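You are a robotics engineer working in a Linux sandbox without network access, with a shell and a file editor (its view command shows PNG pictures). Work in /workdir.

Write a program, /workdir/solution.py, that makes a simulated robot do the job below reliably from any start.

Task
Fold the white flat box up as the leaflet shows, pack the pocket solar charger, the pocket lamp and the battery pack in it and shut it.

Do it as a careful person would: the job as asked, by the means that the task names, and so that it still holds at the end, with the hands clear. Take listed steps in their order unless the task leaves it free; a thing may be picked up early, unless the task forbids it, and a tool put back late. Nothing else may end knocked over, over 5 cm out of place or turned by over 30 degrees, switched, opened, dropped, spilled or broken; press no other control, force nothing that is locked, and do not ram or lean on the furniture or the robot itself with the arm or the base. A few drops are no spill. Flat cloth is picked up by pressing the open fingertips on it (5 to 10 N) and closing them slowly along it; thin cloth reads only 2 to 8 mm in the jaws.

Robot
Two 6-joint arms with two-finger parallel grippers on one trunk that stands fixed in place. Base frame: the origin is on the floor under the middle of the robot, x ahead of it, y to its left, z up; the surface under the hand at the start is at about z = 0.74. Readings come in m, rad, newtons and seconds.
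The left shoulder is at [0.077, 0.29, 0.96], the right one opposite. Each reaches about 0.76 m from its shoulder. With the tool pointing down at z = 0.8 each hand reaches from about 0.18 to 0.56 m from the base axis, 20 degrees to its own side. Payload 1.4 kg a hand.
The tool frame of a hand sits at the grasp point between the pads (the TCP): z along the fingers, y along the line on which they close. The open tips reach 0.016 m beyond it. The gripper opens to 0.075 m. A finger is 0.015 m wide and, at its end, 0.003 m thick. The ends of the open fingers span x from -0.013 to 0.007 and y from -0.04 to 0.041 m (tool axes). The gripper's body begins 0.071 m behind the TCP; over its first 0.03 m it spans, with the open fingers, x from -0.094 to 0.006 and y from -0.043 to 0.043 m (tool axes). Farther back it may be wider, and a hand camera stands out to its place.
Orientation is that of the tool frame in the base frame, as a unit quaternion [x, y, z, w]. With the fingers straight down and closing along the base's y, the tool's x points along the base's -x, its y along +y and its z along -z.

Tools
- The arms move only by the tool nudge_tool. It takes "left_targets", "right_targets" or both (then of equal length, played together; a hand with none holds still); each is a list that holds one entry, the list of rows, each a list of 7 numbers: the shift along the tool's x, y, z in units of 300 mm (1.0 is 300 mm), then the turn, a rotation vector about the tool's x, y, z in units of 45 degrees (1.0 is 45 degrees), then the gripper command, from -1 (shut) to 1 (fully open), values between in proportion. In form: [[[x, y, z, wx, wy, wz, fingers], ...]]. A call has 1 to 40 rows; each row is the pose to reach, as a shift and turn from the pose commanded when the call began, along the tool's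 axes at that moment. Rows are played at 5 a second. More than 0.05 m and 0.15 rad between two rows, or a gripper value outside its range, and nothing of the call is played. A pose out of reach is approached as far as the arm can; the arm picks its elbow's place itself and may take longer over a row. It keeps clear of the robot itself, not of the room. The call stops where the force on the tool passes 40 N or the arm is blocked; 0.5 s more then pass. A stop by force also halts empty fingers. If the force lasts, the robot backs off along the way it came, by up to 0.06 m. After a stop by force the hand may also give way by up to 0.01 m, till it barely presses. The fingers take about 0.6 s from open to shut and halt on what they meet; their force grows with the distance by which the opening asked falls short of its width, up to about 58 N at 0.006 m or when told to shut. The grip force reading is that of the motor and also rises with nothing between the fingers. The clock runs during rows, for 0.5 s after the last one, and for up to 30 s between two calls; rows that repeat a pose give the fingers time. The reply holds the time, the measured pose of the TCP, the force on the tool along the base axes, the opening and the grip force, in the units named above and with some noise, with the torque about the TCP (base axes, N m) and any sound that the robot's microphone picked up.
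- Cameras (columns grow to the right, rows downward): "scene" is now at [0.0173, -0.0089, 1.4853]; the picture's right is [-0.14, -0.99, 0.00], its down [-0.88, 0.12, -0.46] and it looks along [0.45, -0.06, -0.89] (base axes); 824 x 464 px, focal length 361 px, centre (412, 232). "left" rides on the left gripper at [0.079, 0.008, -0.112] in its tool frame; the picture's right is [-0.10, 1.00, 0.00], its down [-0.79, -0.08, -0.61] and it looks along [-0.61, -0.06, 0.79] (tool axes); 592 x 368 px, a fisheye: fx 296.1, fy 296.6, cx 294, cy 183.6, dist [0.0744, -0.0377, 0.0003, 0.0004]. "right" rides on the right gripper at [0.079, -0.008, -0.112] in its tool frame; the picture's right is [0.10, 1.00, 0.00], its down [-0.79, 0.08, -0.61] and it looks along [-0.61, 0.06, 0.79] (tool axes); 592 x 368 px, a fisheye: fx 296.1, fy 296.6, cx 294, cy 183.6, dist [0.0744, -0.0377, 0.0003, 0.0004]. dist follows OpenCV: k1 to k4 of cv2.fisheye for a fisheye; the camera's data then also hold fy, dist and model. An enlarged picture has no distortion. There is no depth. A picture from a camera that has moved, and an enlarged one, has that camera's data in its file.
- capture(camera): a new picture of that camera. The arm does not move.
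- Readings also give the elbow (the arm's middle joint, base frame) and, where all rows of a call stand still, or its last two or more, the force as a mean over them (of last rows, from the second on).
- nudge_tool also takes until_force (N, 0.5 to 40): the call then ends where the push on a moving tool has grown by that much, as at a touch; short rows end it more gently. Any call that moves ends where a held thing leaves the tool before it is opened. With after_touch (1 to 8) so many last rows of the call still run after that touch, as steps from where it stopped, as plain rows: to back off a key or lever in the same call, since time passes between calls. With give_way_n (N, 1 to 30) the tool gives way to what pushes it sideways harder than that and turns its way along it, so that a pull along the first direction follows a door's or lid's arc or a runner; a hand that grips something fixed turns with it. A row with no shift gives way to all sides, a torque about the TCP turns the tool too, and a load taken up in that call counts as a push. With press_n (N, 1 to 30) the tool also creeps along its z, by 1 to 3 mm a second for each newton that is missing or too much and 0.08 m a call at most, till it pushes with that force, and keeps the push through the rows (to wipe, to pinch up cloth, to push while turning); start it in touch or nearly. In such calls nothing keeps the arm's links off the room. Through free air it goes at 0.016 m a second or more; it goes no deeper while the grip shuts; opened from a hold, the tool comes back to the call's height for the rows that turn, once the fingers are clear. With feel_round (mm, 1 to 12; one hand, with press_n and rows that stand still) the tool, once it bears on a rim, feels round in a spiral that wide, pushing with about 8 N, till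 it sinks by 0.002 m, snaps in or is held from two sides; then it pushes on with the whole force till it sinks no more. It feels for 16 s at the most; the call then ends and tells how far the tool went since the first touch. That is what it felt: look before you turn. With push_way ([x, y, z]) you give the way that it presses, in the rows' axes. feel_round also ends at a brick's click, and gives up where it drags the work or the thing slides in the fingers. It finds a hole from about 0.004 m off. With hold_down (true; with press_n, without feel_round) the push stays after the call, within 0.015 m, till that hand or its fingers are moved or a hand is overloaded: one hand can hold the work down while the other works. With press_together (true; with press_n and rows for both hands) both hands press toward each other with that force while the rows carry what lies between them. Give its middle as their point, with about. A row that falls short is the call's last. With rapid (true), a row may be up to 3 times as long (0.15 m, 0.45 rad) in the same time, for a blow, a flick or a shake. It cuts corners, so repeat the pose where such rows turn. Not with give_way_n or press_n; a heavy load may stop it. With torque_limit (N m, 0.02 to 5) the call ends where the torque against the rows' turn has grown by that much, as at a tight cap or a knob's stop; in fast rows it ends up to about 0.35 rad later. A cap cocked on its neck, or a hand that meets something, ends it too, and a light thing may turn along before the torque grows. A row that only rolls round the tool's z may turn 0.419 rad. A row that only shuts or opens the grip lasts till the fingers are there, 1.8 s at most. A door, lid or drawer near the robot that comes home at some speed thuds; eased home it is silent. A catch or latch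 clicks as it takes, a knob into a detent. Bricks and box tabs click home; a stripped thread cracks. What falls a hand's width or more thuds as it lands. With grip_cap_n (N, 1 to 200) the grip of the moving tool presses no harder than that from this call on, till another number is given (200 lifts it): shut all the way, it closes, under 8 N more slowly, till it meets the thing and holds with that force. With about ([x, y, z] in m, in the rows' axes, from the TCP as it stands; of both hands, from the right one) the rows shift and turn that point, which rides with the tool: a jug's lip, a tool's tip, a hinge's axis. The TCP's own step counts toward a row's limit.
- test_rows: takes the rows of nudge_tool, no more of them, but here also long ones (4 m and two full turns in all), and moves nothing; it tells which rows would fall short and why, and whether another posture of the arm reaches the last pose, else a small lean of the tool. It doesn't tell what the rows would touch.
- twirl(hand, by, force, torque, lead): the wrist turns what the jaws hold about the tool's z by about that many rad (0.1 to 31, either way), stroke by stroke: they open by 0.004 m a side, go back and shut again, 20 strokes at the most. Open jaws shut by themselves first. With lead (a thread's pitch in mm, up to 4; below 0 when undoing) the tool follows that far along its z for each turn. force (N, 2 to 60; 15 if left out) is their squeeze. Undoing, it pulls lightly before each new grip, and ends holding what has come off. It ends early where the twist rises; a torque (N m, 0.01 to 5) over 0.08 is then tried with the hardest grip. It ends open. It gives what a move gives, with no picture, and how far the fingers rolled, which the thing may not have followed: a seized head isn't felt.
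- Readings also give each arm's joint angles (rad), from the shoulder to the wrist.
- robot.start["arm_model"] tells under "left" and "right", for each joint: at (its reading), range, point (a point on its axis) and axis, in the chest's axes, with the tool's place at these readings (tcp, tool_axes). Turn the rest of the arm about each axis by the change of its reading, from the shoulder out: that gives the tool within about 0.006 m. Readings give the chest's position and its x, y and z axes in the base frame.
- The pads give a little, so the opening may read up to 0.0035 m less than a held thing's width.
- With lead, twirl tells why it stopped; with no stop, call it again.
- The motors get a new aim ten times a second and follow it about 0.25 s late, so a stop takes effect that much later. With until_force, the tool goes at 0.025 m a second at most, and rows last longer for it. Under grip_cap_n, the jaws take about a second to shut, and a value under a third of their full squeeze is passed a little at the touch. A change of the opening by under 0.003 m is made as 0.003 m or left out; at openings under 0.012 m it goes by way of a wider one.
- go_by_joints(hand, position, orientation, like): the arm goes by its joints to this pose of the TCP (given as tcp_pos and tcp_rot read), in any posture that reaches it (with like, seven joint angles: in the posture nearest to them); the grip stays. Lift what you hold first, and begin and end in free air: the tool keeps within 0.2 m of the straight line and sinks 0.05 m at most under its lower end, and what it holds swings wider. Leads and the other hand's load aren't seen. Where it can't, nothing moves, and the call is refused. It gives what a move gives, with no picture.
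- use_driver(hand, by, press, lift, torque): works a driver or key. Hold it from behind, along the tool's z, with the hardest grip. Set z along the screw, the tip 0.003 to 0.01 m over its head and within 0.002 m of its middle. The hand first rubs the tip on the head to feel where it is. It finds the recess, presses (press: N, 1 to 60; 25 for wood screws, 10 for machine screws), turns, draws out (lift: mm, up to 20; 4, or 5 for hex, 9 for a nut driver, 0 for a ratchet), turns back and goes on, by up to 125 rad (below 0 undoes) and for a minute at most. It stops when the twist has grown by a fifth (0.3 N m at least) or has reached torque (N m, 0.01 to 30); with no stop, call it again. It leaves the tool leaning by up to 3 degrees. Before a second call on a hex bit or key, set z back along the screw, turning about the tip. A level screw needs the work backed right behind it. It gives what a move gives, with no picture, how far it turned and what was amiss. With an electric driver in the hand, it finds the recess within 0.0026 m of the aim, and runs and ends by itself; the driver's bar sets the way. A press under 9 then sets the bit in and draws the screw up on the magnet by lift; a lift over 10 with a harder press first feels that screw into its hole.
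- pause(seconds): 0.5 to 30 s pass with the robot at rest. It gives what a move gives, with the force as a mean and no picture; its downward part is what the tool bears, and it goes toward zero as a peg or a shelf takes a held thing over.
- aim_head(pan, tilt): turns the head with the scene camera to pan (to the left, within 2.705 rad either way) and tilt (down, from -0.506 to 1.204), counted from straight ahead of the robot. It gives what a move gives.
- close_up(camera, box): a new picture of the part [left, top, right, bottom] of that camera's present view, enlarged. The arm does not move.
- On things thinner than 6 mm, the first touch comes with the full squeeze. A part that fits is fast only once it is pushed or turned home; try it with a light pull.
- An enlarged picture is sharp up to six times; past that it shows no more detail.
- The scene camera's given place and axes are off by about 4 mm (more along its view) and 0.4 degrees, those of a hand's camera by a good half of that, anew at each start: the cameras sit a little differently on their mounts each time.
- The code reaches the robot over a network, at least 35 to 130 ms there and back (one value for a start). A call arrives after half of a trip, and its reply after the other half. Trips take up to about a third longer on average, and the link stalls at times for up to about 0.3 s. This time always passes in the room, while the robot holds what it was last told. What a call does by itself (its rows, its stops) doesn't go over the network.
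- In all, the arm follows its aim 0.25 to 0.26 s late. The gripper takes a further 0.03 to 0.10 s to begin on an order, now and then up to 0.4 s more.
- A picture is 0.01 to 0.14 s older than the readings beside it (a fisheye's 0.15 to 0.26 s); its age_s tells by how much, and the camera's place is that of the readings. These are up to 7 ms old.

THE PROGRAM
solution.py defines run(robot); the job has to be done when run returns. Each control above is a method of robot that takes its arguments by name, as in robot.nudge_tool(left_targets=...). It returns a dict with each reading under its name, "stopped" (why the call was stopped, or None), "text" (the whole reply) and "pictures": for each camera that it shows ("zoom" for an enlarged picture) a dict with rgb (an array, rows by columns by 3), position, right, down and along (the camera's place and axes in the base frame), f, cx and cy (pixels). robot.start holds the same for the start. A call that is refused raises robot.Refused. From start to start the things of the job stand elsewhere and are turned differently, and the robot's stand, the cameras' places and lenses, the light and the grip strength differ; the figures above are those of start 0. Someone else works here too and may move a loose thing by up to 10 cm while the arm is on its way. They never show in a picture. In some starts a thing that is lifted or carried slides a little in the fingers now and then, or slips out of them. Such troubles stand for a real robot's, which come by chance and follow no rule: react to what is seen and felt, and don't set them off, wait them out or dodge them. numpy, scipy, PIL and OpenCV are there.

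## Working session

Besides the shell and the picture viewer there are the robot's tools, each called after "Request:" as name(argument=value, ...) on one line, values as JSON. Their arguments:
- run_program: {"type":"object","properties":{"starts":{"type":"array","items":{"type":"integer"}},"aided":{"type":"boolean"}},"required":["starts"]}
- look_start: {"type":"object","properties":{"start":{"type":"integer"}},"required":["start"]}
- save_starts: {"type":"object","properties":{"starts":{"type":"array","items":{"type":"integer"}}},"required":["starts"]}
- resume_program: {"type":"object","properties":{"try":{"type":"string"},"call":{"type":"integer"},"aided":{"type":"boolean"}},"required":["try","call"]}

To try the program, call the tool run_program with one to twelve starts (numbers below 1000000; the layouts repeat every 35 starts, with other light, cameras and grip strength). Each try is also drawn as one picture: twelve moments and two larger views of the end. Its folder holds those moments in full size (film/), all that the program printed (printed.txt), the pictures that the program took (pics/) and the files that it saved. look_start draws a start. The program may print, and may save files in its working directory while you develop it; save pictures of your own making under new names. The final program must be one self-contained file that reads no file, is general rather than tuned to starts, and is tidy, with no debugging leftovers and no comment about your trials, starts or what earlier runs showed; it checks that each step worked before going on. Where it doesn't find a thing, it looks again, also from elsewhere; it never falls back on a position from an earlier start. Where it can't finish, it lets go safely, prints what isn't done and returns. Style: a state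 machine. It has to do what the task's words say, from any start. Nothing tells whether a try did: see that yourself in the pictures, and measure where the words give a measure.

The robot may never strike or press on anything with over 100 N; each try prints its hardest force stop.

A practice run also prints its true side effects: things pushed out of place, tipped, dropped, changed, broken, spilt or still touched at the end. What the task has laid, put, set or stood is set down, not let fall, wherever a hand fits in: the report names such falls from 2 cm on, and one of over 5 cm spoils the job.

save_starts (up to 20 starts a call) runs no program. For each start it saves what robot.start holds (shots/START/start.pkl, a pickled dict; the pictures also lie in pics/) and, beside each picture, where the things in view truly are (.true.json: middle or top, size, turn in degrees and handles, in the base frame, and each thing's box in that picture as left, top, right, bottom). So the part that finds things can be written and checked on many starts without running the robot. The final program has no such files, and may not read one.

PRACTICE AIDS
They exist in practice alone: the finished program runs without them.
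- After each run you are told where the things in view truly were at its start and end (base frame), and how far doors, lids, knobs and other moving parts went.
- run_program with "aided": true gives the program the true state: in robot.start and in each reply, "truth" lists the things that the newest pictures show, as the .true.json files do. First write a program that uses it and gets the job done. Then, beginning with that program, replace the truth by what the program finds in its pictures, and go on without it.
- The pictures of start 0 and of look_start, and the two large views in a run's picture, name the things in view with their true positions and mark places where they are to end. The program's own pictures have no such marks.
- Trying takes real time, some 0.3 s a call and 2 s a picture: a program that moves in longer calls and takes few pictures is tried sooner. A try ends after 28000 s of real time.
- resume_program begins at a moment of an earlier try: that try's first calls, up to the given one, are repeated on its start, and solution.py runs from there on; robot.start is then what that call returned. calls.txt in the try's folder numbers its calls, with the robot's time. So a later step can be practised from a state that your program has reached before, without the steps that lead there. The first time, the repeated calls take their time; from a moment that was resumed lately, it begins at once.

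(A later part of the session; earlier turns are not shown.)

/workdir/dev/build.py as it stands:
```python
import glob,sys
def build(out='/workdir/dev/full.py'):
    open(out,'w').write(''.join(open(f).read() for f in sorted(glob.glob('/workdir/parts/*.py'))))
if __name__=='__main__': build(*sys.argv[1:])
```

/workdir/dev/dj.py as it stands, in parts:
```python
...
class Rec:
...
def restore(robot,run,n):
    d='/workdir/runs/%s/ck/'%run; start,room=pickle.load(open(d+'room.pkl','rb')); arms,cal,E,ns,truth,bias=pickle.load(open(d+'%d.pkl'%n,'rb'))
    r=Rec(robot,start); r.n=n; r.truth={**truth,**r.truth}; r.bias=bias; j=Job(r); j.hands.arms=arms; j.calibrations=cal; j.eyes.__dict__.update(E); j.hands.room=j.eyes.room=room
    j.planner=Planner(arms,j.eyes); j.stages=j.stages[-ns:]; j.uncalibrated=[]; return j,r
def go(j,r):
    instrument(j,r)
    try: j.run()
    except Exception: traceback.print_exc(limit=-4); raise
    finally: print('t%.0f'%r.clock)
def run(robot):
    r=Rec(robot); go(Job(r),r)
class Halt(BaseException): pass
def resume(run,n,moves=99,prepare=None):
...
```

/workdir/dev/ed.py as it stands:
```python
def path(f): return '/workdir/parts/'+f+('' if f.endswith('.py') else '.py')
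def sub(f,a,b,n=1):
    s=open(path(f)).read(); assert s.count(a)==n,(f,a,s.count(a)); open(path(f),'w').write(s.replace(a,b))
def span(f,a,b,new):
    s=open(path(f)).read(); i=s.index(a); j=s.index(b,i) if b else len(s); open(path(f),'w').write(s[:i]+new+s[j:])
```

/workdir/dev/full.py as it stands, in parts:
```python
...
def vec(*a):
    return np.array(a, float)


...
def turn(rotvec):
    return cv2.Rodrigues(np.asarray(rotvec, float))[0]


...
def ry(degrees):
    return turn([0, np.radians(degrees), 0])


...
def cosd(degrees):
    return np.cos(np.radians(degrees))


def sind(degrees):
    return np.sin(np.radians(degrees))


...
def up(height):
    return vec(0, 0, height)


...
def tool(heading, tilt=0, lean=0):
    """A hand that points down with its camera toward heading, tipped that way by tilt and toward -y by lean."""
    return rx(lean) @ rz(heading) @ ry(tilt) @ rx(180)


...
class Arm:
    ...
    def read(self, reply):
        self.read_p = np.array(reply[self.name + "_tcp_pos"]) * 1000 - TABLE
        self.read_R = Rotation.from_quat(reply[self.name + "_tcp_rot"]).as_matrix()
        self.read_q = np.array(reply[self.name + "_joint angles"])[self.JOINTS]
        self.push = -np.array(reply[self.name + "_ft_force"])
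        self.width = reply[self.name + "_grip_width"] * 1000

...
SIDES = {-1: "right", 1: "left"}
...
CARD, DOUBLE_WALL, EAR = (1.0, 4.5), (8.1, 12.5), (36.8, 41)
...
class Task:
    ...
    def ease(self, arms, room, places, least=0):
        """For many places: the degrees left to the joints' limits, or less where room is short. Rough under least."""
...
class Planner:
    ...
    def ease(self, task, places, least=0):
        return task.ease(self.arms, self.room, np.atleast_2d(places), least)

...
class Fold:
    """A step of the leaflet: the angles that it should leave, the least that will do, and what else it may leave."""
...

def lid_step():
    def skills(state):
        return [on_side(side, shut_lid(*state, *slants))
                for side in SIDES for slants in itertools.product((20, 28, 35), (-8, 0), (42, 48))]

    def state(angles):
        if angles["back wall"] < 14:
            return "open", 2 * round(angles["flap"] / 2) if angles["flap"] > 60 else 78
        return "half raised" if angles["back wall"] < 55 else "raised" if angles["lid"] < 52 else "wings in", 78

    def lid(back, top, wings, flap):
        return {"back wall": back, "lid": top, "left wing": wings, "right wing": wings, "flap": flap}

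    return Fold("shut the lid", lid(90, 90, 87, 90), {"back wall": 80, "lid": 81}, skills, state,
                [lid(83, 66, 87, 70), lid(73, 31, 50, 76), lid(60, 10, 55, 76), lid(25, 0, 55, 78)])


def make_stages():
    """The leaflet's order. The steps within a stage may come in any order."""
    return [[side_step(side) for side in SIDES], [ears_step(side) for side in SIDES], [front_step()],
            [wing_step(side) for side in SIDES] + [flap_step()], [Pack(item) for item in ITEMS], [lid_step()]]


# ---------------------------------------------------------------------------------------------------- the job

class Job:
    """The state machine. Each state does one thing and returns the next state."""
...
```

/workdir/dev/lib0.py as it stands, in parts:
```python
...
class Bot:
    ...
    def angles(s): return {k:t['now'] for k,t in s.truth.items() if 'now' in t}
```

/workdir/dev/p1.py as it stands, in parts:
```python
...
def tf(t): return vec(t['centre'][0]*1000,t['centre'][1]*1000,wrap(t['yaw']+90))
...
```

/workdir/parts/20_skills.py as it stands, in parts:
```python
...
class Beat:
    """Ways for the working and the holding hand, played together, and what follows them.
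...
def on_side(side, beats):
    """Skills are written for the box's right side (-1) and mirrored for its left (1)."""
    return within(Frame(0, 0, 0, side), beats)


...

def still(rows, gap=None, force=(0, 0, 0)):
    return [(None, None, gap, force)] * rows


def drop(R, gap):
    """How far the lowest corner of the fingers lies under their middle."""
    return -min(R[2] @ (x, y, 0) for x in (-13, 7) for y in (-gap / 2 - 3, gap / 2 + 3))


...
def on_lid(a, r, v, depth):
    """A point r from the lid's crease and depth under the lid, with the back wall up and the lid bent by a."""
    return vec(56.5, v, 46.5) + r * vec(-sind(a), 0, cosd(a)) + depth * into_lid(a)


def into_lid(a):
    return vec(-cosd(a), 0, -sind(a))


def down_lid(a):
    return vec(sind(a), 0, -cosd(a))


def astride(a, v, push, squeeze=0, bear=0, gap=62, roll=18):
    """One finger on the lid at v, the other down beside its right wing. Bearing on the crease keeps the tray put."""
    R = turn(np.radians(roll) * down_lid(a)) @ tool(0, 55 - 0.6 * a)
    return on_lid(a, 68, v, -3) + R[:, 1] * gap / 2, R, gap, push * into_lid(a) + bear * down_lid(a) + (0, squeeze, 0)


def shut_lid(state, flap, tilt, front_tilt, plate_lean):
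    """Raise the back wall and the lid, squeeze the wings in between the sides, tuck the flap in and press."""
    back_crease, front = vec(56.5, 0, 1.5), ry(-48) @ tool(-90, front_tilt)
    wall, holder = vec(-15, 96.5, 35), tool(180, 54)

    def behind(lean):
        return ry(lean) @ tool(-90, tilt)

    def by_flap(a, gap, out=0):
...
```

```bash
cd /workdir; cat runs/158_start153/trace.txt | cut -c1-170; sed -n '/^== l\/r6/,/^== Hl(364/p' runs/153_start153/trace.txt | cut -c1-190
```

```text
== rs/l10 #99 t154 [ 565.5   44.5 -170. ] 4
  agree #104 0.94
  0 #104 l(67 -127 19) F(0 1 -0) w40.5  
  1 #105 l(70 -128 4) F(0 -1 -3) w40.5  
  2 #106 l(71 -118 3) F(-2 4 -5) w40.7  
  3 #107 l(70 -108 6) F(-1 0 -1) w40.5  box(-3 10 1|0)
  7 #108 l(72 -108 0) F(-0 -2 -5) w38.4  box(-4 11 2|0)
  8 #110 l(76 -110 19) F(-1 2 -2) w38.4 rs 51 box(0 -1 2|0)
  9 #111 l(74 -108 16) F(0 1 -1) w27.4 bw -4 rs 27 box(-3 -2 1|1)
  10 #112 l(72 -115 15) F(1 -1 -1) w27.4 bw -0 rs 15 
  11 #113 l(73 -116 62) F(0 0 1) w27.4 rs 19 
  12 #117 l(-1 -166 14) F(-1 -0 -1) w0.0 r(-30 54 15) F(-3 0 -1) w0.0  
  13 #118 l(1 -160 7) F(-1 -1 -0) w0.0 r(-28 53 1) F(-2 -2 -12) w0.0  
  14 #120 l(1 -73 19) F(2 7 -9) w0.0 r(-28 53 1) F(-1 -2 -14) w0.0 rbe -27 rs 146 rfe -27 
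  15 #121 l(1 -124 93) F(2 -1 1) w0.0 r(-32 85 97) F(-0 -0 0) w0.0 rbe -11 rs 84 rfe -11 
  agree #124 0.92
  seen #125 [ 564.   44. -170.] rs82 rfe-11 rbe-11 
== l/r6 #549 t1080 [395.  141.5 -76.8] 17
  agree #555 0.94
  0 #555 l(-38 94 50) F(0 2 -0) w30.4 r(214 -1 50) F(-0 2 -1) w36.3  
  1 #556 l(-18 97 35) F(1 1 -9) w1.8 r(214 -1 50) F(-1 0 0) w36.3  
  2 #557 l(-18 97 35) F(1 -1 -10) w1.8 r(207 1 19) F(0 -1 -1) w2.1  
  3 #559 l(-18 97 35) F(1 -0 -10) w1.8 r(139 1 127) F(-2 1 1) w2.1 lid 12 bw 41 
  4 #560 l(-18 97 35) F(-1 1 -8) w1.8 r(188 -46 13) F(-2 1 -2) w0.0 lid 0 bw 16 
  5 #561 l(-18 97 35) F(2 0 -8) w1.8 r(45 -48 113) F(-3 0 -1) w0.0 lid 10 lbe 90 
  6 #562 l(-18 97 35) F(2 0 -10) w1.8 r(37 -80 109) F(-1 -1 -1) w62.1 lid 20 
  7 #564 l(-18 97 35) F(2 0 -10) w1.8 r(29 -84 93) F(-3 0 -1) w62.3  
  8 #565 l(-51 120 78) F(1 -2 -0) w23.9 r(30 -83 96) F(-1 -0 -0) w62.1 lid 13 bw 90 box(-6 -1 -3|0)
  9 #566 l(-52 125 83) F(0 2 -1) w0.0 r(29 -83 96) F(-1 -0 -1) w62.1  box(-6 -1 -3|0)
  10 #569 l(14 121 97) F(0 0 -1) w0.0 r(29 -83 96) F(-1 -1 1) w62.1  box(-6 -1 -3|0)
  11 #570 l(6 83 88) F(3 -5 -1) w0.0 r(32 -63 94) F(-3 5 -2) w62.8 lid 17 lw 107 rw 97 box(-7 -1 -4|0)
  12 #571 l(-2 81 81) F(3 -3 -1) w0.0 r(25 -62 92) F(-4 5 -4) w62.8 lid 21 box(-7 -1 -4|0)
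  13 #572 l(-8 81 72) F(3 -4 -1) w0.0 r(20 -62 89) F(-3 6 -5) w62.8 lid 27 box(-7 -0 -4|0)
  14 #573 l(-14 80 63) F(3 -4 -0) w0.0 r(16 -61 84) F(-4 6 -7) w63.0 lid 34 rw 100 box(-7 -0 -4|0)
  15 #574 l(-19 80 54) F(4 -4 3) w0.0 r(13 -61 79) F(-5 10 -9) w63.3 lid 43 box(-6 -1 -4|0)
  16 #575 l(-12 118 60) F(-0 1 -0) w0.0 r(2 -69 73) F(-1 -2 -2) w62.3 lid 49 lw 87 rw 86 rbe 90 box(-6 -1 -4|0)
  17 #576 l(-64 23 96) F(-0 0 0) w0.0 r(2 -70 72) F(-0 -2 -2) w62.3  box(-6 -1 -5|0)
  18 #577 l(-36 24 77) F(3 0 0) w0.0 r(-7 -74 73) F(-1 0 -1) w62.3 fl 126 box(-13 -4 -9|0)
  19 #578 l(-38 25 65) F(2 1 -0) w0.0 r(-10 -74 67) F(-5 2 -4) w62.3 lid 55 box(-13 -4 -9|0)
  20 #579 l(-39 25 58) F(1 -0 -0) w0.0 r(-12 -74 62) F(-3 -1 -3) w62.3 fl 128 lid 61 box(-13 -4 -9|0)
  21 #580 l(-41 25 50) F(2 0 1) w0.0 r(-14 -74 58) F(-3 1 -5) w62.6 lid 66 box(-13 -4 -9|0)
  22 #582 r(-14 -74 57) F(-3 -0 -2) w62.3 fl 79 box(-13 -4 -9|0)
  23 #584 r(-15 -75 53) F(-0 -1 -13) w61.9 lid 70 box(-13 -4 -9|0)
  24 #585 r(2 -82 118) F(0 -0 1) w62.1 lid 55 bw 83 box(-13 -4 -9|0)
  agree #587 0.94
  seen #587 [387.  151.5 -85.5] bw81 lid55  s(2 -49 -0) l(5 5 -2) b(0 58 0)
== l/r7 #587 t1161 [387.  151.5 -85.5] 1
  agree #593 0.87
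  0 #593 l(-109 24 128) F(-1 -0 0) w0.0 r(1 -82 98) F(0 0 -1) w62.1  
  1 #594 l(-109 24 128) F(0 0 -0) w0.0 r(-14 -82 73) F(-1 2 -3) w62.1 lid 64 bw 88 
  2 #595 l(-63 26 104) F(-0 -1 -1) w0.0 r(-14 -82 73) F(-1 1 -2) w62.1  
  3 #596 l(-35 27 80) F(3 -0 -1) w0.0 r(-16 -82 72) F(-0 -0 -1) w62.1 fl 86 lid 69 box(2 -0 -3|0)
  4 #597 l(-37 27 73) F(2 1 -1) w0.0 r(-17 -83 65) F(-3 1 -3) w62.1 lid 73 box(2 -0 -3|0)
  5 #598 l(-37 27 72) F(4 1 -3) w0.0 r(-17 -83 64) F(-4 2 -4) w62.1  box(2 -0 -3|0)
  6 #599 l(-36 28 72) F(2 0 -4) w0.0 r(-15 -83 63) F(-7 3 -7) w62.1  box(2 -0 -3|0)
  7 #601 r(-22 -82 55) F(-1 0 -3) w62.3 fl 69 lid 76 bw 91 box(2 -0 -3|0)
  8 #603 r(-20 -81 41) F(2 -0 -9) w62.3 fl 34 lid 85 box(2 -0 -3|0)
  9 #604 r(2 -82 120) F(-2 0 1) w62.1 fl 58 lid 68 bw 83 box(2 -0 -3|0)
  agree #606 0.94
  seen #606 [386.5 146.5 -89.1] bw92/83 lid57/68  s(2 -49 -0) l(5 5 -2) b(0 58 0)
== l/r5 #606 t1200 [386.5 146.5 -89.1] 1
  agree #612 0.85
  0 #612 l(-109 25 130) F(0 1 0) w0.0 r(3 -80 98) F(2 -1 -0) w62.1  
  1 #613 l(-109 25 130) F(-0 1 -1) w0.0 r(-7 -83 70) F(-3 2 -2) w62.1  
  2 #614 l(-63 26 102) F(-1 1 0) w0.0 r(-8 -84 70) F(-1 -0 -1) w62.1  
  3 #615 l(-33 28 78) F(2 -0 -0) w0.0 r(-12 -84 68) F(-1 -1 0) w62.1 fl 76 lid 73 box(5 0 -3|0)
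  4 #616 l(-37 28 70) F(1 -0 -1) w0.0 r(-16 -85 62) F(-3 1 -0) w62.1 fl 73 lid 77 box(4 -1 -3|0)
  5 #617 l(-37 28 69) F(2 1 -4) w0.0 r(-15 -85 60) F(-4 0 -3) w62.1  box(4 -1 -3|0)
  6 #618 l(-37 28 69) F(3 1 -5) w0.0 r(-13 -85 59) F(-5 2 -6) w62.1  box(4 -1 -3|0)
  7 #620 r(-21 -85 50) F(-2 1 -2) w62.1 fl 60 lid 80 bw 91 box(4 -1 -3|0)
  8 #622 r(-18 -83 41) F(1 0 -8) w62.3 fl 33 lid 85 box(5 0 -3|0)
  9 #623 r(2 -83 121) F(0 -1 1) w62.1 fl 56 lid 69 bw 84 box(5 0 -3|0)
  agree #625 0.93
  seen #625 [386.  141.  -93.1] bw93/84 lid57/69  s(2 -49 -0) l(5 5 -2) b(0 58 0)
== l/r2 #625 t1239 [386.  141.  -93.1] 1
  agree #631 0.82
  0 #631 l(-109 25 129) F(-0 -1 0) w0.0 r(1 -82 97) F(1 -1 -0) w62.1  
  1 #632 l(-109 25 129) F(-1 0 -0) w0.0 r(-8 -85 70) F(-2 1 -2) w62.1  
  2 #633 l(-63 24 101) F(1 -2 0) w0.0 r(-8 -85 70) F(-1 1 -1) w62.1  
  3 #634 l(-33 26 76) F(1 -0 -0) w0.0 r(-13 -85 70) F(-1 0 -1) w62.1 fl 80 lid 72 box(5 -1 -3|0)
  4 #635 l(-36 25 70) F(1 2 -1) w0.0 r(-15 -86 64) F(-3 0 -2) w62.1 lid 75 box(5 -1 -3|0)
  5 #636 l(-36 25 70) F(3 1 -3) w0.0 r(-14 -86 63) F(-4 2 -4) w62.1 fl 78 box(5 -1 -3|0)
  6 #637 l(-36 26 69) F(2 -0 -3) w0.0 r(-12 -84 61) F(-7 4 -7) w62.1  box(5 -1 -3|0)
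  7 #639 r(-21 -85 55) F(-1 1 -2) w62.3 fl 68 bw 91 box(5 -1 -3|0)
  8 #641 r(-19 -84 40) F(-0 0 -8) w62.3 fl 32 lid 85 box(5 -1 -3|0)
  9 #642 r(1 -84 119) F(-1 -0 -0) w62.1 fl 54 lid 69 bw 84 box(5 -1 -3|0)
  agree #644 0.91
  seen #644 [384.5 134.  -96.8] bw93/84 lid57/69  s(2 -49 -0) l(5 5 -2) b(0 58 0)
== Hl(364,114,-97) #644 t1278 [384.5 134.  -96.8] 
```

```bash
cd /workdir; for d in runs/*_start207 runs/*_start161 runs/*_start144; do if grep -q "^== l/[lr].* #" $d/trace.txt 2>/dev/null; then n=$(grep -n "^== l/[lr]" $d/trace.txt | tail -1 | cut -d: -f1); if sed -n "$n,\$p" $d/trace.txt | grep -q "lid"; then echo $d; sed -n "$n,\$p" $d/trace.txt | sed -n '1p;11,30p' | cut -c1-150; fi; fi; done | head -90
```

```text
runs/153_start207
== l/l10 #458 t957 [422.   2.  60.] 32
  8 #474 l(27 81 99) F(-1 -0 -0) w61.8 r(-51 -121 74) F(1 -1 -0) w24.1 bw 91 lid 21 box(1 -3 0|0)
  9 #475 l(27 81 99) F(-1 0 -0) w61.8 r(-50 -128 81) F(1 -1 0) w0.0  box(1 -3 0|0)
  10 #478 l(27 81 99) F(-1 -1 -1) w61.8 r(15 -122 98) F(1 -0 0) w0.0  box(1 -3 0|0)
  11 #479 l(26 58 98) F(-1 -3 -1) w62.2 r(7 -89 89) F(1 5 -2) w0.0 rw 104 lid 23 lw 103 box(1 -3 0|0)
  12 #480 l(20 57 94) F(-2 -5 -4) w61.8 r(-1 -88 82) F(2 4 -2) w0.0 lid 29 box(1 -3 0|0)
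  13 #481 l(14 57 89) F(-1 -4 -4) w62.2 r(-8 -87 74) F(2 4 -2) w0.0 lid 37 box(1 -3 0|0)
  14 #482 l(14 57 82) F(-2 -6 -8) w62.2 r(-12 -86 65) F(3 4 -1) w0.0 lid 51 box(1 -3 0|0)
  15 #483 l(14 57 76) F(-2 -7 -7) w62.2 r(-14 -85 57) F(5 3 -1) w0.0 lid 61 box(1 -3 0|0)
  16 #484 l(-4 74 71) F(-2 1 -0) w61.8 r(-8 -119 59) F(-1 -0 1) w0.0 rw 87 lid 56 lw 87 box(1 -0 2|0)
  17 #485 l(-4 74 71) F(-0 2 -1) w61.8 r(-64 -24 97) F(1 -1 0) w0.0  box(1 -0 2|0)
  18 #486 l(-6 76 71) F(-2 1 -0) w61.8 r(-33 -27 78) F(3 -1 -1) w0.0 fl 113 box(1 -0 2|0)
  19 #487 l(-10 77 64) F(-2 1 -2) w61.8 r(-36 -27 66) F(2 -0 -0) w0.0 lid 63 box(1 1 3|0)
  20 #488 l(-12 77 57) F(-3 0 -2) w61.8 r(-38 -25 58) F(2 -1 -0) w0.0 lid 69 box(1 1 3|0)
  21 #489 l(-13 77 52) F(-3 -0 -2) w61.8 r(-39 -25 51) F(2 0 -2) w0.0 lid 74 box(1 1 3|0)
  22 #491 l(-13 77 51) F(-2 -0 -3) w61.8 fl 99 box(1 1 4|0)
  23 #493 l(-12 81 30) F(-0 1 -3) w61.8 lid 93 fl 88 box(1 1 4|0)
  24 #494 l(4 82 119) F(-0 0 2) w61.8  box(1 1 4|0)
  agree #496 0.95
  seen #496 [420.    3.   64.2] bw90 lid103/93  s(5 -53 2) l(3 0 1) b(2 53 -4)
runs/152_start161
== l/l9 #401 t852 [454.5 -53.   54.7] 32
  8 #417 l(27 84 100) F(-2 -0 -0) w61.6 r(-50 -120 74) F(1 -1 -0) w24.0 bw 91 lid 20 
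  9 #418 l(27 84 100) F(-1 -0 -1) w61.6 r(-50 -125 80) F(-1 -2 -0) w0.0  
  10 #421 l(27 84 100) F(-1 -0 -1) w61.6 r(15 -121 97) F(-1 -0 -0) w0.0  
  11 #422 l(26 61 98) F(-1 -4 -1) w62.0 r(8 -88 89) F(3 3 -1) w0.0 rw 105 lw 100 
  12 #423 l(20 59 95) F(-2 -4 -2) w62.0 r(1 -87 84) F(2 4 -4) w0.0 lid 26 lw 104 
  13 #424 l(14 59 89) F(-2 -4 -5) w62.0 r(-7 -86 74) F(5 2 -2) w0.0 lid 36 
  14 #425 l(15 59 83) F(-3 -6 -5) w62.0 r(-11 -85 66) F(3 5 -0) w0.0 bw 83 lid 50 
  15 #426 l(15 58 77) F(-2 -7 -9) w62.0 r(-14 -84 58) F(3 5 -1) w0.0 lid 61 rw 103 
  16 #427 l(-6 78 71) F(-1 2 -0) w61.6 r(-9 -120 61) F(0 -0 0) w0.0 lid 57 rw 88 lw 86 box(-5 4 2|0)
  17 #428 l(-6 79 71) F(-1 2 -1) w61.6 r(-63 -24 97) F(1 -1 0) w0.0  box(-5 4 2|0)
  18 #429 l(-8 80 71) F(-2 -0 -1) w61.6 r(-35 -26 75) F(4 -1 -0) w0.0 fl 122 box(-5 6 3|0)
  19 #430 l(-12 80 64) F(-2 0 -3) w61.6 r(-38 -27 66) F(2 -0 0) w0.0 lid 63 box(-5 6 4|0)
  20 #431 l(-13 80 59) F(-2 -1 -3) w61.6 r(-39 -26 57) F(2 -1 -1) w0.0 lid 68 box(-4 6 4|0)
  21 #432 l(-14 80 52) F(-3 -1 -4) w61.6 r(-41 -26 50) F(1 -0 0) w0.0 lid 74 fl 119 box(-4 6 4|0)
  22 #434 l(-14 81 52) F(-3 0 -3) w61.6 bw 91 fl 99 box(-4 6 4|0)
  23 #436 l(-13 85 32) F(0 2 -4) w62.0 lid 93 fl 88 box(-4 6 4|0)
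  24 #437 l(3 84 118) F(0 -0 -0) w61.6  box(-4 6 4|0)
  agree #439 0.96
  seen #439 [448.5 -53.   58.3] bw90 lid100/93  s(4 -53 0) l(6 1 4) b(3 49 0)
runs/143_start144
== l/l16 #440 t857 [428.5 -38.5  68.5] 32
  8 #456 l(28 83 100) F(-1 0 -0) w61.9 r(-49 -116 77) F(1 -2 1) w23.9 lid 20 
  9 #457 l(28 83 100) F(-2 1 0) w61.9 r(-50 -124 80) F(0 0 0) w0.0  
  10 #460 l(28 83 100) F(-1 1 1) w61.9 r(14 -119 97) F(-0 -0 0) w0.0  
  11 #461 l(25 58 100) F(-2 -5 -1) w62.3 r(7 -87 90) F(2 5 -2) w0.0 rw 106 lid 23 lw 104 box(-0 1 1|0)
  12 #462 l(19 58 97) F(-3 -6 -3) w62.3 r(-0 -86 83) F(3 3 -1) w0.0 lid 27 box(-0 1 1|0)
  13 #463 l(13 57 91) F(-3 -7 -3) w62.3 r(-8 -85 75) F(3 3 -1) w0.0 lid 34 fl 73 box(-0 1 1|0)
  14 #464 l(9 57 84) F(-2 -6 -5) w62.3 r(-15 -84 63) F(3 3 -0) w0.0 lid 47 box(0 0 1|0)
  15 #465 l(10 57 76) F(-3 -7 -5) w62.3 r(-17 -83 53) F(4 4 -0) w0.0 lid 62 box(0 0 1|0)
  16 #466 l(-6 77 71) F(-1 2 -0) w61.9 r(-12 -117 57) F(0 -1 -1) w0.0 rw 88 lid 57 lw 86 box(-1 2 2|0)
  17 #467 l(-6 77 71) F(-1 1 -2) w62.1 r(-63 -24 98) F(0 -1 0) w0.0  box(-1 2 2|0)
  18 #468 l(-9 78 72) F(-1 2 -1) w61.9 r(-35 -27 77) F(3 -0 -1) w0.0 fl 112 box(-1 3 3|0)
  19 #469 l(-12 78 64) F(-2 0 -2) w62.1 r(-38 -26 66) F(2 -0 -1) w0.0 lid 63 box(-1 3 3|0)
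  20 #470 l(-15 79 58) F(-3 -2 -2) w61.9 r(-40 -26 58) F(2 0 -0) w0.0 lid 69 box(-1 3 3|0)
  21 #471 l(-15 79 52) F(-2 0 -3) w62.1 r(-41 -26 51) F(2 -0 0) w0.0 lid 74 box(-1 3 3|0)
  22 #473 l(-15 79 52) F(-2 1 -2) w62.1 fl 99 box(-1 3 3|0)
  23 #475 l(-14 81 32) F(1 2 -4) w62.1 lid 91 fl 89 box(-1 3 3|0)
  24 #476 l(4 85 119) F(0 -1 0) w61.9  box(-1 3 3|0)
  agree #478 0.96
  seen #478 [425.5 -39.   71.8] bw90 lid99/91  s(3 -54 0) l(3 3 2) b(1 50 2)
```

```bash
cd /workdir/dev; cat > t0.py <<'EOF'
from ed import *
sub('20_skills','''def drop(R, gap):
    """How far the lowest corner of the fingers lies under their middle."""
    return -min(R[2] @ (x, y, 0) for x in (-13, 7) for y in (-gap / 2 - 3, gap / 2 + 3))
''','''def drop(R, gap, down=(0, 0, -1)):
    """How far the lowest corner of the fingers lies under their middle."""
    return max(down @ R @ (x, y, 0) for x in (-13, 7) for y in (-gap / 2 - 3, gap / 2 + 3))
''')
sub('20_skills','''def still(rows''','''def to_follow(beats):
    """Beats that count when a place is chosen for a skill, but are left to the next skill."""
    return [Beat(*beat.ways, leave=beat.leave, when=lambda *_: False) for beat in beats]


def still(rows''')
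span('20_skills','def shut_lid(',None,'''def raise_lid(state, flap, tilt, plate_lean):
    """Raise the back wall and the lid, and squeeze the wings in between the sides."""
    back_crease, wall, holder = vec(56.5, 0, 1.5), vec(-15, 96.5, 35), tool(180, 54)

    def behind(lean):
        return ry(lean) @ tool(-90, tilt)

    def by_flap(a, gap, out=0):
        p = vec(148.1, 0, 0) + (17 + out) * vec(cosd(flap), 0, sind(flap))
        return back_crease + ry(-a) @ p, behind(90 - flap - a), gap, ry(-a) @ up(1.5 * (a > 0))

    def under_lid(a):
        n = vec(-sind(a), 0, cosd(a))
        return back_crease + (110 * cosd(a), -50, 110 * sind(a)) - 5 * n, behind(40), 0, 1.5 * n

    def plate(a, v, squeeze=0):
        R = turn(-np.radians(np.interp(v, (95, 118), (14, 2))) * down_lid(a)) @ tool(180, plate_lean)
        return on_lid(a, 64, v, 16), R, 0, squeeze * ((0, -1, 0) + 0.5 * down_lid(a))

    away = -holder[:, 2]
    over_wall = [(wall + 30 * away + up(50), holder, 30), (wall + 30 * away,)]
    hold_wall = Beat((), [(wall,)] + still(4, 0) + still(2, 0, up(-9)), step=12, jaws=CARD)
    behind_lid = (on_lid(12, 66, -50, -3), behind(40), 0, 2 * into_lid(12))
    lift = [((180, -50, 14),)] + [under_lid(a) for a in (15, 30, 45, 60, 75, 90)]
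    beyond = [((250, -50, 140), behind(30), 0), ((250, -50, 14), behind(40))]
    if state == "open":
        beats = [
            Beat([(by_flap(0, 36, 45)[0] + up(40), behind(90 - flap), 36), by_flap(0, 36, 34)], over_wall, settle=True),
            hold_wall,
            Beat([by_flap(0, 36)] + [by_flap(0, 0)] * 4, jaws=CARD),
            Beat([by_flap(a, 0) for a in (12, 24, 36, 50)], step=30, wait=1.5),
            Beat([by_flap(36, 0), by_flap(26, 0)] + [by_flap(26, 36)] * 3 + [by_flap(26, 36, 45)] + beyond, step=35)]
    elif state == "half raised":
        beats = [Beat(beyond, over_wall, settle=True), hold_wall]
    else:
        beats = [Beat([((120, -50, 200), behind(40), 0), ((120, -50, 105),)], over_wall, settle=True), hold_wall]
    return beats + [
        Beat(lift * (state != "raised") + [behind_lid], step=20),
        Beat([astride(24, -52, 2, gap=gap, roll=-6) for gap in (0, 20, 40, 62)], step=20),
        Beat([astride(30, -52, 2.5, 0, 1)], wait=3),
        Beat([astride(26, -52, 1.5, 0, 1)],
             [(wall,)] + still(3, 24) + [(wall + 30 * away,), ((-50, 118, 76), plate(26, 118)[1])]),
        Beat((), [((-50, 124, 80), None, 0)] * 2),
        Beat((), [plate(26, 120)], step=20, settle=True),
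        Beat([astride(26, -40, 1.5, 2, 1)] + [astride(28, -30, 2, 4.2, 2)] * 2,
             [plate(26, 107, 2)] + [plate(28, 96, 4.2)] * 2, step=6),
        *[Beat([astride(a, -29, 3, 5, 2)], [plate(a, 95, 5)], step=4) for a in (36, 45, 54, 62)],
        Beat([astride(64, -40, 3.5), astride(66, -52, 3.5)], [plate(62, 107), plate(62, 118)], step=10),
        Beat([astride(76, -52, 4, 0, 1)], [((-45, 125, 80),), ((-45, 135, 130),)], step=10, wait=2),
        Beat((), [()], leave=True),
        Beat([astride(50, -52, 0), ((20, -85, 150),)], step=12, leave=True)]


def tuck_flap(lid, top, front):
    """One hand steadies the lid while the other bends the flap under it. They lead it in behind the front wall."""
    def press(a, push, off=0):
        return on_lid(a, 72, -10, -1.5 - drop(top, 0, into_lid(a)) - off), top, 0, push * into_lid(a)

    def tuck(a, bend, push, r=22, clear=3):
        out = a + 90 + bend
        n = vec(-sind(out), 0, cosd(out))
        return on_lid(a, 103, 10, 0) + r * vec(cosd(out), 0, sind(out)) - clear * n, front, 0, push * n

    start = max(lid + 2, 56)
    over = [(press(lid, 0, 20)[0] + up(45), top, 0), press(lid, 0, 20)]
    beats = [Beat(over, settle=True)] if lid > 70 else [
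        Beat(over, [((-115, 10, 140), front, 0), tuck(start, 60, 0, clear=20)], settle=True),
        Beat([press(lid, 0), press(start, 2)], step=8),
        Beat([press(start, push) for push in (2, 2, 2.5, 3, 3)],
             [tuck(start, *bent) for bent in ((80, 0), (95, 1.5), (110, 2.5), (120, 3), (120, 3))], step=4, wait=1),
        *[Beat([press(a, 4)], [tuck(a, bend, 3, r)], step=4) for a, bend, r in ((66, 118, 21), (73, 115, 17), (80, 108, 10))],
        Beat((), [((-80, 10, 66),), ((-100, 10, 120),)], leave=True)]
    return beats + [Beat([press(85, 4), press(90, 7), press(90, 10)], step=6, wait=1),
                    Beat([press(90, 0), press(90, 0, 90)], step=20)]
''')
span('50_job','def lid_step','def make_stages','''def lid_step():
    def skills(state):
        name, angle = state
        if name == "wings in":
            variants = [tuck_flap(angle, ry(lean) @ tool(-90, tilt), ry(-front_lean) @ tool(-90, front_tilt))
                        for lean, tilt, front_lean, front_tilt in itertools.product((18, 36), (10, 28), (48, 38), (-8, 6))]
        else:
            variants = [raise_lid(name, angle, tilt, plate_lean)
                        + to_follow(tuck_flap(50, ry(36) @ tool(-90, 28), ry(-48) @ tool(-90, front_tilt)))
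                        for tilt, front_tilt, plate_lean in itertools.product((20, 28, 35), (-8, 6), (42, 48))]
        return [on_side(side, beats) for side in SIDES for beats in variants]

    def state(angles):
        back, slope = angles["back wall"], angles["back wall"] + angles["lid"] - 90
        if back < 14:
            return "open", 2 * round(angles["flap"] / 2) if angles["flap"] > 60 else 78
        return ("half raised", 0) if back < 55 else ("raised", 0) if slope < 42 else ("wings in", 2 * round(slope / 2))

    def lid(back, top, wings, flap):
        return {"back wall": back, "lid": top, "left wing": wings, "right wing": wings, "flap": flap}

    return Fold("shut the lid", lid(90, 90, 87, 90), {"back wall": 80, "lid": 81}, skills, state,
                [lid(83, 66, 87, 70), lid(83, 54, 87, 78), lid(73, 31, 50, 76), lid(60, 10, 55, 76), lid(25, 0, 55, 78)])


''')
EOF
python3 t0.py; cd ..; python3 dev/build.py; cat > solution.py <<'EOF'
import sys; sys.path.insert(0,'/workdir/dev')
from dj import *
run=resume('153_start153',549,4)
EOF
python3 -c "
import solution
from dj import *
s=lid_step()
print(len(s.variants(('open',78))),len(s.variants(('wings in',50))),len(s.variants(('wings in',80))),len(s.variants(('raised',0))))
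class R: 
    start={}; Refused=Exception
j,r=restore(R,'153_start153',549)
for st in (('open',78),('wings in',50)):
    print(sorted([round(j.planner.ease(t,j.eyes.box.pose)[0]) for t in s.variants(st)])[::-1][:12])
for p in ((384.5,134,-96.8),(420,3,64),(448,-53,58)):
    print(sorted([round(j.planner.ease(t,p)[0]) for t in s.variants(('wings in',50))])[::-1][:12])
"
```

```text
48 64 64 48
[6, 6, 6, 6, 2, 2, 2, 2, -3, -3, -3, -3]
[13, 12, 12, 12, 12, 12, 11, 11, 11, 11, 11, 11]
[12, 12, 12, 11, 11, 11, 10, 10, 4, 4, 4, 4]
[12, 12, 12, 11, 11, 11, 10, 10, -1, -1, -1, -1]
[-1, -1, -2, -2, -4, -4, -10, -10, -10, -10, -10, -10]
```

Request:
resume_program(try="153_start153", call=549, aided=true)

```text
start 153: the program ran to its end; ended at 1550 s after 301 calls; force stops 0; side effects: pk charger on the floor; pk charger was dropped, not set down; picture: runs/159_start153/film.png
truly, at the start (base frame, m): white flat box middle [0.486, -0.004, 0.741], turned 99.0 degrees; pocket solar charger middle [0.274, 0.141, 0.748], turned -154.0 degrees; white flat box inside top [0.484, -0.004, 0.743], turned 99.0 degrees; pocket lamp middle [0.38, 0.198, 0.749], turned 78.0 degrees; battery pack middle [0.519, 0.233, 0.749], turned -55.0 degrees; white flat box lid flap middle [0.266, -0.04, 0.741], turned to 0.0 degrees (shut 90.0, open 0.0); white flat box lid middle [0.335, -0.028, 0.741], turned to -0.0 degrees (shut 90.0, open 0.0); white flat box left lid wing middle [0.349, -0.136, 0.741], turned to 0.0 degrees (shut 90.0, open 0.0); white flat box right lid wing middle [0.315, 0.078, 0.741], turned to 0.0 degrees (shut 90.0, open 0.0); white flat box back wall middle [0.408, -0.016, 0.741], turned to -0.0 degrees (shut 90.0, open 0.0); white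 flat box right back ear middle [0.389, 0.101, 0.741], turned to 0.0 degrees (shut 90.0, open 0.0); white flat box left back ear middle [0.427, -0.134, 0.741], turned to 0.0 degrees (shut 90.0, open 0.0); white flat box right side middle [0.467, 0.114, 0.741], turned to 0.0 degrees (shut 90.0, open 0.0); white flat box right front ear middle [0.547, 0.127, 0.741], turned to -0.0 degrees (shut 90.0, open 0.0); white flat box left side middle [0.505, -0.121, 0.741], turned to 0.0 degrees (shut 90.0, open 0.0); white flat box front wall middle [0.564, 0.009, 0.741], turned to -0.0 degrees (shut 90.0, open 0.0)
truly, at the end (base frame, m): white flat box middle [0.385, 0.019, 0.742], turned -124.0 degrees; pocket solar charger middle [-0.049, -0.317, 0.008], turned -98.0 degrees; white flat box inside top [0.386, 0.018, 0.743], turned -124.0 degrees; pocket lamp middle [0.257, 0.173, 0.749], turned 150.0 degrees; battery pack middle [0.299, 0.25, 0.749], turned -89.0 degrees; white flat box right front ear middle [0.259, -0.022, 0.763], turned to -9.8 degrees (shut 90.0, open 0.0); white flat box right side middle [0.329, -0.064, 0.764], turned to 83.7 degrees (shut 90.0, open 0.0); white flat box inner wall middle [0.276, 0.091, 0.742], turned to 0.0 degrees (shut 90.0, open 0.0); white flat box wall top middle [0.297, 0.077, 0.742], turned to 0.1 degrees (shut 90.0, open 0.0); white flat box front wall middle [0.319, 0.063, 0.742], turned to 0.1 degrees (shut 90.0, open 0.0)
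truly, parts that move: white flat box lid flap turns from 90 (shut) to 0 (open) degrees: 0 at the start, 0 to 0 on the way, -0 at the end; white flat box lid turns from 90 (shut) to 0 (open) degrees: -0 at the start, -0.3 to 2.2 on the way, 0.3 at the end; white flat box left lid wing turns from 90 (shut) to 0 (open) degrees: 0 at the start, 0 to 1.3 on the way, 1.1 at the end; white flat box right lid wing turns from 90 (shut) to 0 (open) degrees: 0 at the start, 0 to 2.1 on the way, 1.1 at the end; white flat box back wall turns from 90 (shut) to 0 (open) degrees: -0 at the start, -1.5 to 3.6 on the way, -0.4 at the end; white flat box right back ear turns from 90 (shut) to 0 (open) degrees: 0 at the start, -25.4 to 0.9 on the way, -9.8 at the end; white flat box left back ear turns from 90 (shut) to 0 (open) degrees: 0 at the start, -2.1 to 0.2 on the way, -1.2 at the end; white flat box right side turns from 90 (shut) to 0 (open) degrees: 0 at the start, -33.4 to 145.3 on the way, 83.7 at the end
l/r6 #550 While in 'fold': a pose was out of reach.
#564 While in 'inspect': the box is not to be seen.
#579 While in 'inspect': the box is not to be seen.
#594 While in 'inspect': the box is not to be seen.
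#609 While in 'inspect': the box is not to be seen.
#624 While in 'inspect': the box is not to be seen.
#639 While in 'inspect': the box is not to be seen.
#654 While in 'inspect': the box is not to be seen.
#669 While in 'inspect': the box is not to be seen.
#684 While in 'inspect': the box is not to be seen.
#699 While in 'inspect': the box is not to be seen.
#714 While in 'inspect': the box is not to be seen.
#729 While in 'inspect': the box is not to be seen.
#744 While in 'inspect': the box is not to be seen.
#759 While in 'inspect': the box is not to be seen.
#774 While in 'inspect': the box is not to be seen.
#789 While in 'inspect': the box is not to be seen.
#804 While in 'inspect': the box is not to be seen.
#819 While in 'inspect': the box is not to be seen.
#834 While in 'inspect': the box is not to be seen.
#849 While in 'inspect': the box is not to be seen.
Not done: shut the lid.
t1542
```

```bash
cd /workdir; cat $(ls -d runs/* | tail -1)/trace.txt | cut -c1-170
```

```text
== l/r6 #549 t964 [395.  141.5 -76.8] 17
   TEXT 550 right hand out of reach, approached as far as the arm can: row 4 (row 4: the arm would meet the other arm; short by 0.019 m and 0.052 rad)
  0 #550  fl 78 lw 55 rw 55 rbe -10 lbe 87 rs 84 rfe -10 ls 22 box(109 -33 43|0)
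TROUBLE #550 a pose was out of reach
== recover #550
  agree #551 0.60
  agree #553 0.55
  agree #555 0.55
  agree #558 0.63
  agree #561 0.61
  agree #564 0.66
TROUBLE #564 the box is not to be seen
== recover #564
  agree #565 0.63
  agree #567 0.72
  agree #570 0.55
  agree #573 0.60
  agree #576 0.58
  agree #579 0.71
TROUBLE #579 the box is not to be seen
== recover #579
  agree #580 0.67
  agree #582 0.72
  agree #585 0.55
  agree #588 0.63
  agree #591 0.61
  agree #594 0.66
TROUBLE #594 the box is not to be seen
== recover #594
  agree #595 0.66
  agree #597 0.65
  agree #600 0.57
  agree #603 0.60
  agree #606 0.60
  agree #609 0.70
TROUBLE #609 the box is not to be seen
== recover #609
  agree #610 0.58
  agree #612 0.65
  agree #615 0.54
  agree #618 0.60
  agree #621 0.56
  agree #624 0.71
TROUBLE #624 the box is not to be seen
== recover #624
  agree #625 0.66
  agree #627 0.72
  agree #630 0.66
  agree #633 0.63
  agree #636 0.60
  agree #639 0.65
TROUBLE #639 the box is not to be seen
== recover #639
  agree #640 0.57
  agree #642 0.70
  agree #645 0.57
  agree #648 0.63
  agree #651 0.60
  agree #654 0.65
TROUBLE #654 the box is not to be seen
== recover #654
  agree #655 0.56
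  agree #657 0.65
  agree #660 0.55
  agree #663 0.63
  agree #666 0.61
  agree #669 0.71
TROUBLE #669 the box is not to be seen
== recover #669
  agree #670 0.60
  agree #672 0.71
  agree #675 0.58
  agree #678 0.63
  agree #681 0.61
  agree #684 0.70
TROUBLE #684 the box is not to be seen
== recover #684
  agree #685 0.67
  agree #687 0.71
  agree #690 0.58
  agree #693 0.63
  agree #696 0.59
  agree #699 0.70
TROUBLE #699 the box is not to be seen
== recover #699
  agree #700 0.63
  agree #702 0.70
  agree #705 0.55
  agree #708 0.63
  agree #711 0.60
  agree #714 0.69
TROUBLE #714 the box is not to be seen
== recover #714
  agree #715 0.59
  agree #717 0.65
  agree #720 0.55
  agree #723 0.64
  agree #726 0.59
  agree #729 0.65
TROUBLE #729 the box is not to be seen
== recover #729
  agree #730 0.57
  agree #732 0.65
  agree #735 0.64
  agree #738 0.57
  agree #741 0.62
  agree #744 0.72
TROUBLE #744 the box is not to be seen
== recover #744
  agree #745 0.66
  agree #747 0.70
  agree #750 0.55
  agree #753 0.63
  agree #756 0.59
  agree #759 0.65
TROUBLE #759 the box is not to be seen
== recover #759
  agree #760 0.62
  agree #762 0.64
  agree #765 0.55
  agree #768 0.63
  agree #771 0.57
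  agree #774 0.71
TROUBLE #774 the box is not to be seen
== recover #774
  agree #775 0.57
  agree #777 0.71
  agree #780 0.55
  agree #783 0.56
  agree #786 0.61
  agree #789 0.66
TROUBLE #789 the box is not to be seen
== recover #789
  agree #790 0.59
  agree #792 0.64
  agree #795 0.55
  agree #798 0.59
  agree #801 0.59
  agree #804 0.66
TROUBLE #804 the box is not to be seen
== recover #804
  agree #805 0.68
  agree #807 0.66
  agree #810 0.63
  agree #813 0.63
  agree #816 0.60
  agree #819 0.69
TROUBLE #819 the box is not to be seen
== recover #819
  agree #820 0.67
  agree #822 0.71
  agree #825 0.56
  agree #828 0.64
  agree #831 0.61
  agree #834 0.65
TROUBLE #834 the box is not to be seen
== recover #834
  agree #835 0.68
  agree #837 0.65
  agree #840 0.55
  agree #843 0.63
  agree #846 0.57
  agree #849 0.70
TROUBLE #849 the box is not to be seen
== recover #849
```

```bash
cd /workdir; python3 - <<'EOF'
s=open('dev/dj.py').read()
s=s.replace("    r=Rec(robot,start); r.n=n; r.truth={**truth,**r.truth}","    r=Rec(robot,start); r.n=n\n    if 'white flat box' in r.truth and abs(tf(r.truth['white flat box'])-tf(truth['white flat box'])).max()>15: raise RuntimeError('replay diverged')\n    r.truth={**truth,**r.truth}")
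s=s.replace("def run(robot):\n    r=Rec(robot); go(Job(r),r)","def run(robot):\n    r=Rec(robot); go(Job(r),r)\nJob.MOST_TROUBLES=5")
open('dev/dj.py','w').write(s)
EOF
cat > solution.py <<'EOF'
import sys; sys.path.insert(0,'/workdir/dev')
from dj import *
Job.MOST_TROUBLES=1
run=resume('143_start144',440,3)
EOF
python3 -c "import solution"; ls runs/143_start144/ck | tr '\n' ' '
```

```text
374.pkl 390.pkl 407.pkl 424.pkl 440.pkl 478.pkl room.pkl 
```

Request:
resume_program(try="143_start144", call=440, aided=true)

```text
start 144: the program ran to its end; ended at 970 s after 53 calls; force stops 0; side effects: none; picture: runs/160_start144/film.png
truly, at the start (base frame, m): white flat box middle [0.452, -0.299, 0.741], turned 149.0 degrees; pocket solar charger middle [0.345, 0.033, 0.748], turned -172.0 degrees; white flat box inside top [0.451, -0.301, 0.743], turned 149.0 degrees; pocket lamp middle [0.5, -0.009, 0.749], turned -72.0 degrees; battery pack middle [0.69, -0.032, 0.749], turned 150.0 degrees; white flat box right side middle [0.35, -0.239, 0.741], turned to 0.0 degrees (shut 90.0, open 0.0); white flat box right back ear middle [0.31, -0.306, 0.741], turned to 0.0 degrees (shut 90.0, open 0.0); white flat box right front ear middle [0.391, -0.168, 0.741], turned to -0.0 degrees (shut 90.0, open 0.0); white flat box right lid wing middle [0.28, -0.378, 0.741], turned to 0.0 degrees (shut 90.0, open 0.0); white flat box back wall middle [0.412, -0.368, 0.741], turned to -0.0 degrees (shut 90.0, open 0.0); white flat box front wall middle [0.493, -0.231, 0.741], turned to -0.0 degrees (shut 90.0, open 0.0); white flat box lid middle [0.374, -0.431, 0.741], turned to -0.0 degrees (shut 90.0, open 0.0); white flat box wall top middle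 [0.506, -0.209, 0.741], turned to -0.0 degrees (shut 90.0, open 0.0); white flat box inner wall middle [0.519, -0.187, 0.741], turned to -0.0 degrees (shut 90.0, open 0.0); white flat box lid flap middle [0.338, -0.491, 0.741], turned to 0.0 degrees (shut 90.0, open 0.0); white flat box left side middle [0.555, -0.36, 0.741], turned to 0.0 degrees (shut 90.0, open 0.0)
truly, at the end (base frame, m): white flat box middle [0.432, -0.034, 0.741], turned -20.0 degrees; pocket solar charger middle [0.482, -0.05, 0.751], turned 160.0 degrees; white flat box inside top [0.432, -0.033, 0.743], turned -20.0 degrees; pocket lamp middle [0.428, -0.031, 0.752], turned -19.0 degrees; battery pack middle [0.38, -0.016, 0.752], turned 161.0 degrees; white flat box wall top middle [0.414, -0.085, 0.787], turned to 83.5 degrees (shut 90.0, open 0.0); white flat box front wall middle [0.413, -0.088, 0.764], turned to 89.4 degrees (shut 90.0, open 0.0)
truly, parts that move: white flat box right side turns from 90 (shut) to 0 (open) degrees: 0 at the start, 0 to 141.8 on the way, 89.8 at the end; white flat box right back ear turns from 90 (shut) to 0 (open) degrees: 0 at the start, -15.3 to 151.6 on the way, 89.2 at the end; white flat box right front ear turns from 90 (shut) to 0 (open) degrees: -0 at the start, -15.3 to 151.4 on the way, 89.6 at the end; white flat box right lid wing turns from 90 (shut) to 0 (open) degrees: 0 at the start, 0 to 106.3 on the way, 87.3 at the end; white flat box back wall turns from 90 (shut) to 0 (open) degrees: -0 at the start, -5 to 90.6 on the way, 87.4 at the end; white flat box front wall turns from 90 (shut) to 0 (open) degrees: -0 at the start, -0 to 92.2 on the way, 89.4 at the end; white flat box lid turns from 90 (shut) to 0 (open) degrees: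 -0 at the start, -4 to 96.2 on the way, 96.2 at the end; white flat box wall top turns from 90 (shut) to 0 (open) degrees: -0 at the start, -0 to 96.5 on the way, 83.5 at the end
l/l13 [bw84 lid56] l/l13 [bw88 lid102/96] The box is folded, packed and shut.
t967
```

```bash
cd /workdir; cat $(ls -d runs/* | tail -1)/trace.txt | cut -c1-170 | head -70
```

```text
== l/l13 #440 t857 [428.5 -38.5  68.5] 24
  agree #446 0.94
  0 #446 l(212 0 51) F(-1 1 0) w36.1 r(-39 -95 52) F(-1 0 0) w30.4 rs 90 rbe 87 rfe 90 rw 56 fw 89 wt 84 iw 96 fl 78 ls 89 lw 56 lbe 87 lfe 90 
  1 #447 l(213 1 51) F(1 -1 0) w36.1 r(-17 -97 32) F(0 1 -9) w2.1  
  2 #448 l(208 1 17) F(-0 -0 -1) w2.1 r(-17 -97 32) F(-0 1 -10) w2.1 fl 80 
  3 #450 l(139 -1 128) F(-1 -1 1) w2.1 r(-17 -97 32) F(0 1 -9) w2.1 bw 43 lid 12 fl 75 
  4 #451 l(253 53 13) F(1 -1 -0) w0.0 r(-17 -97 32) F(1 -1 -8) w2.1 bw 17 lid 0 
  5 #452 l(47 52 111) F(-2 2 0) w0.0 r(-17 -97 32) F(1 -1 -9) w2.1 rbe 90 lid 11 lbe 90 
  6 #453 l(38 81 110) F(-1 3 -0) w61.9 r(-17 -97 32) F(2 0 -10) w2.1 lid 21 
  7 #455 l(23 80 99) F(-1 1 -1) w62.1 r(-17 -97 32) F(0 0 -10) w2.1 lid 25 
  8 #456 l(27 82 100) F(-1 1 -0) w61.9 r(-50 -119 79) F(2 -2 -0) w23.9 bw 91 lid 21 
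  9 #457 l(27 82 100) F(-2 0 0) w61.9 r(-51 -125 81) F(1 -2 0) w0.0  
  10 #460 l(27 82 100) F(-1 0 0) w61.9 r(14 -120 96) F(-1 1 -0) w0.0  
  11 #461 l(24 58 100) F(-2 -4 -3) w62.1 r(6 -88 88) F(1 7 -1) w0.0 rw 106 lid 24 lw 103 
  12 #462 l(19 58 96) F(-3 -6 -4) w62.1 r(-1 -87 83) F(3 4 -0) w0.0 lid 28 
  13 #463 l(13 57 91) F(-2 -5 -5) w62.1 r(-9 -86 74) F(3 3 -1) w0.0 lid 36 fl 73 
  14 #464 l(10 57 83) F(-2 -7 -6) w62.1 r(-14 -84 64) F(4 2 1) w0.0 lid 49 
  15 #465 l(11 56 76) F(-2 -7 -5) w62.1 r(-16 -84 55) F(4 2 -1) w0.0 lid 62 
  16 #466 l(-6 74 68) F(0 4 -1) w62.1 r(-11 -118 59) F(-0 2 1) w0.0 rw 87 lw 86 box(-2 2 1|0)
  17 #468 l(-8 75 58) F(0 1 -2) w62.1 r(-47 -132 126) F(-1 -0 1) w0.0 lid 68 box(-2 2 1|0)
  18 #470 l(-8 75 58) F(-1 2 -3) w62.1  box(-2 2 1|0)
  19 #472  bw 84 lid 56 box(-2 2 1|0)
  agree #473 0.96
  seen #473 [426.5 -40.   69.5] bw84 lid56  s(3 -54 0) l(3 3 2) b(1 50 2)
== l/l13 #473 t929 [426.5 -40.   69.5] 56
  agree #479 0.96
  0 #479 l(17 10 111) F(-1 1 -0) w0.0 r(-57 -11 112) F(-0 1 0) w0.0  
  1 #480 l(-1 9 94) F(-0 -2 -2) w0.0 r(-57 -11 111) F(-0 0 -0) w0.0  
  2 #482 l(-3 10 91) F(-2 -0 -2) w0.0 r(-35 -9 83) F(3 -0 -0) w0.0 bw 87 lid 59 fl 99 
  3 #483 l(-8 11 78) F(-1 0 -2) w0.0 r(-37 -10 73) F(2 0 -0) w0.0 bw 84 lid 72 
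  4 #484 l(-11 11 71) F(-0 -1 -2) w0.0 r(-41 -10 65) F(1 1 -1) w0.0 lid 77 fl 96 
  5 #485 l(-14 11 63) F(-1 -0 -2) w0.0 r(-43 -10 60) F(2 -0 -0) w0.0 lid 83 fl 93 
  6 #487 l(-14 11 62) F(-0 1 -3) w0.0  
  7 #489 l(-11 14 41) F(1 0 -8) w0.0 bw 88 lid 96 fl 83 
  8 #490 l(-15 9 143) F(0 -0 1) w0.0  
  agree #492 0.96
  seen #492 [426.5 -39.   69.4] bw88 lid102/96  s(3 -54 0) l(3 3 2) b(1 50 2)
```

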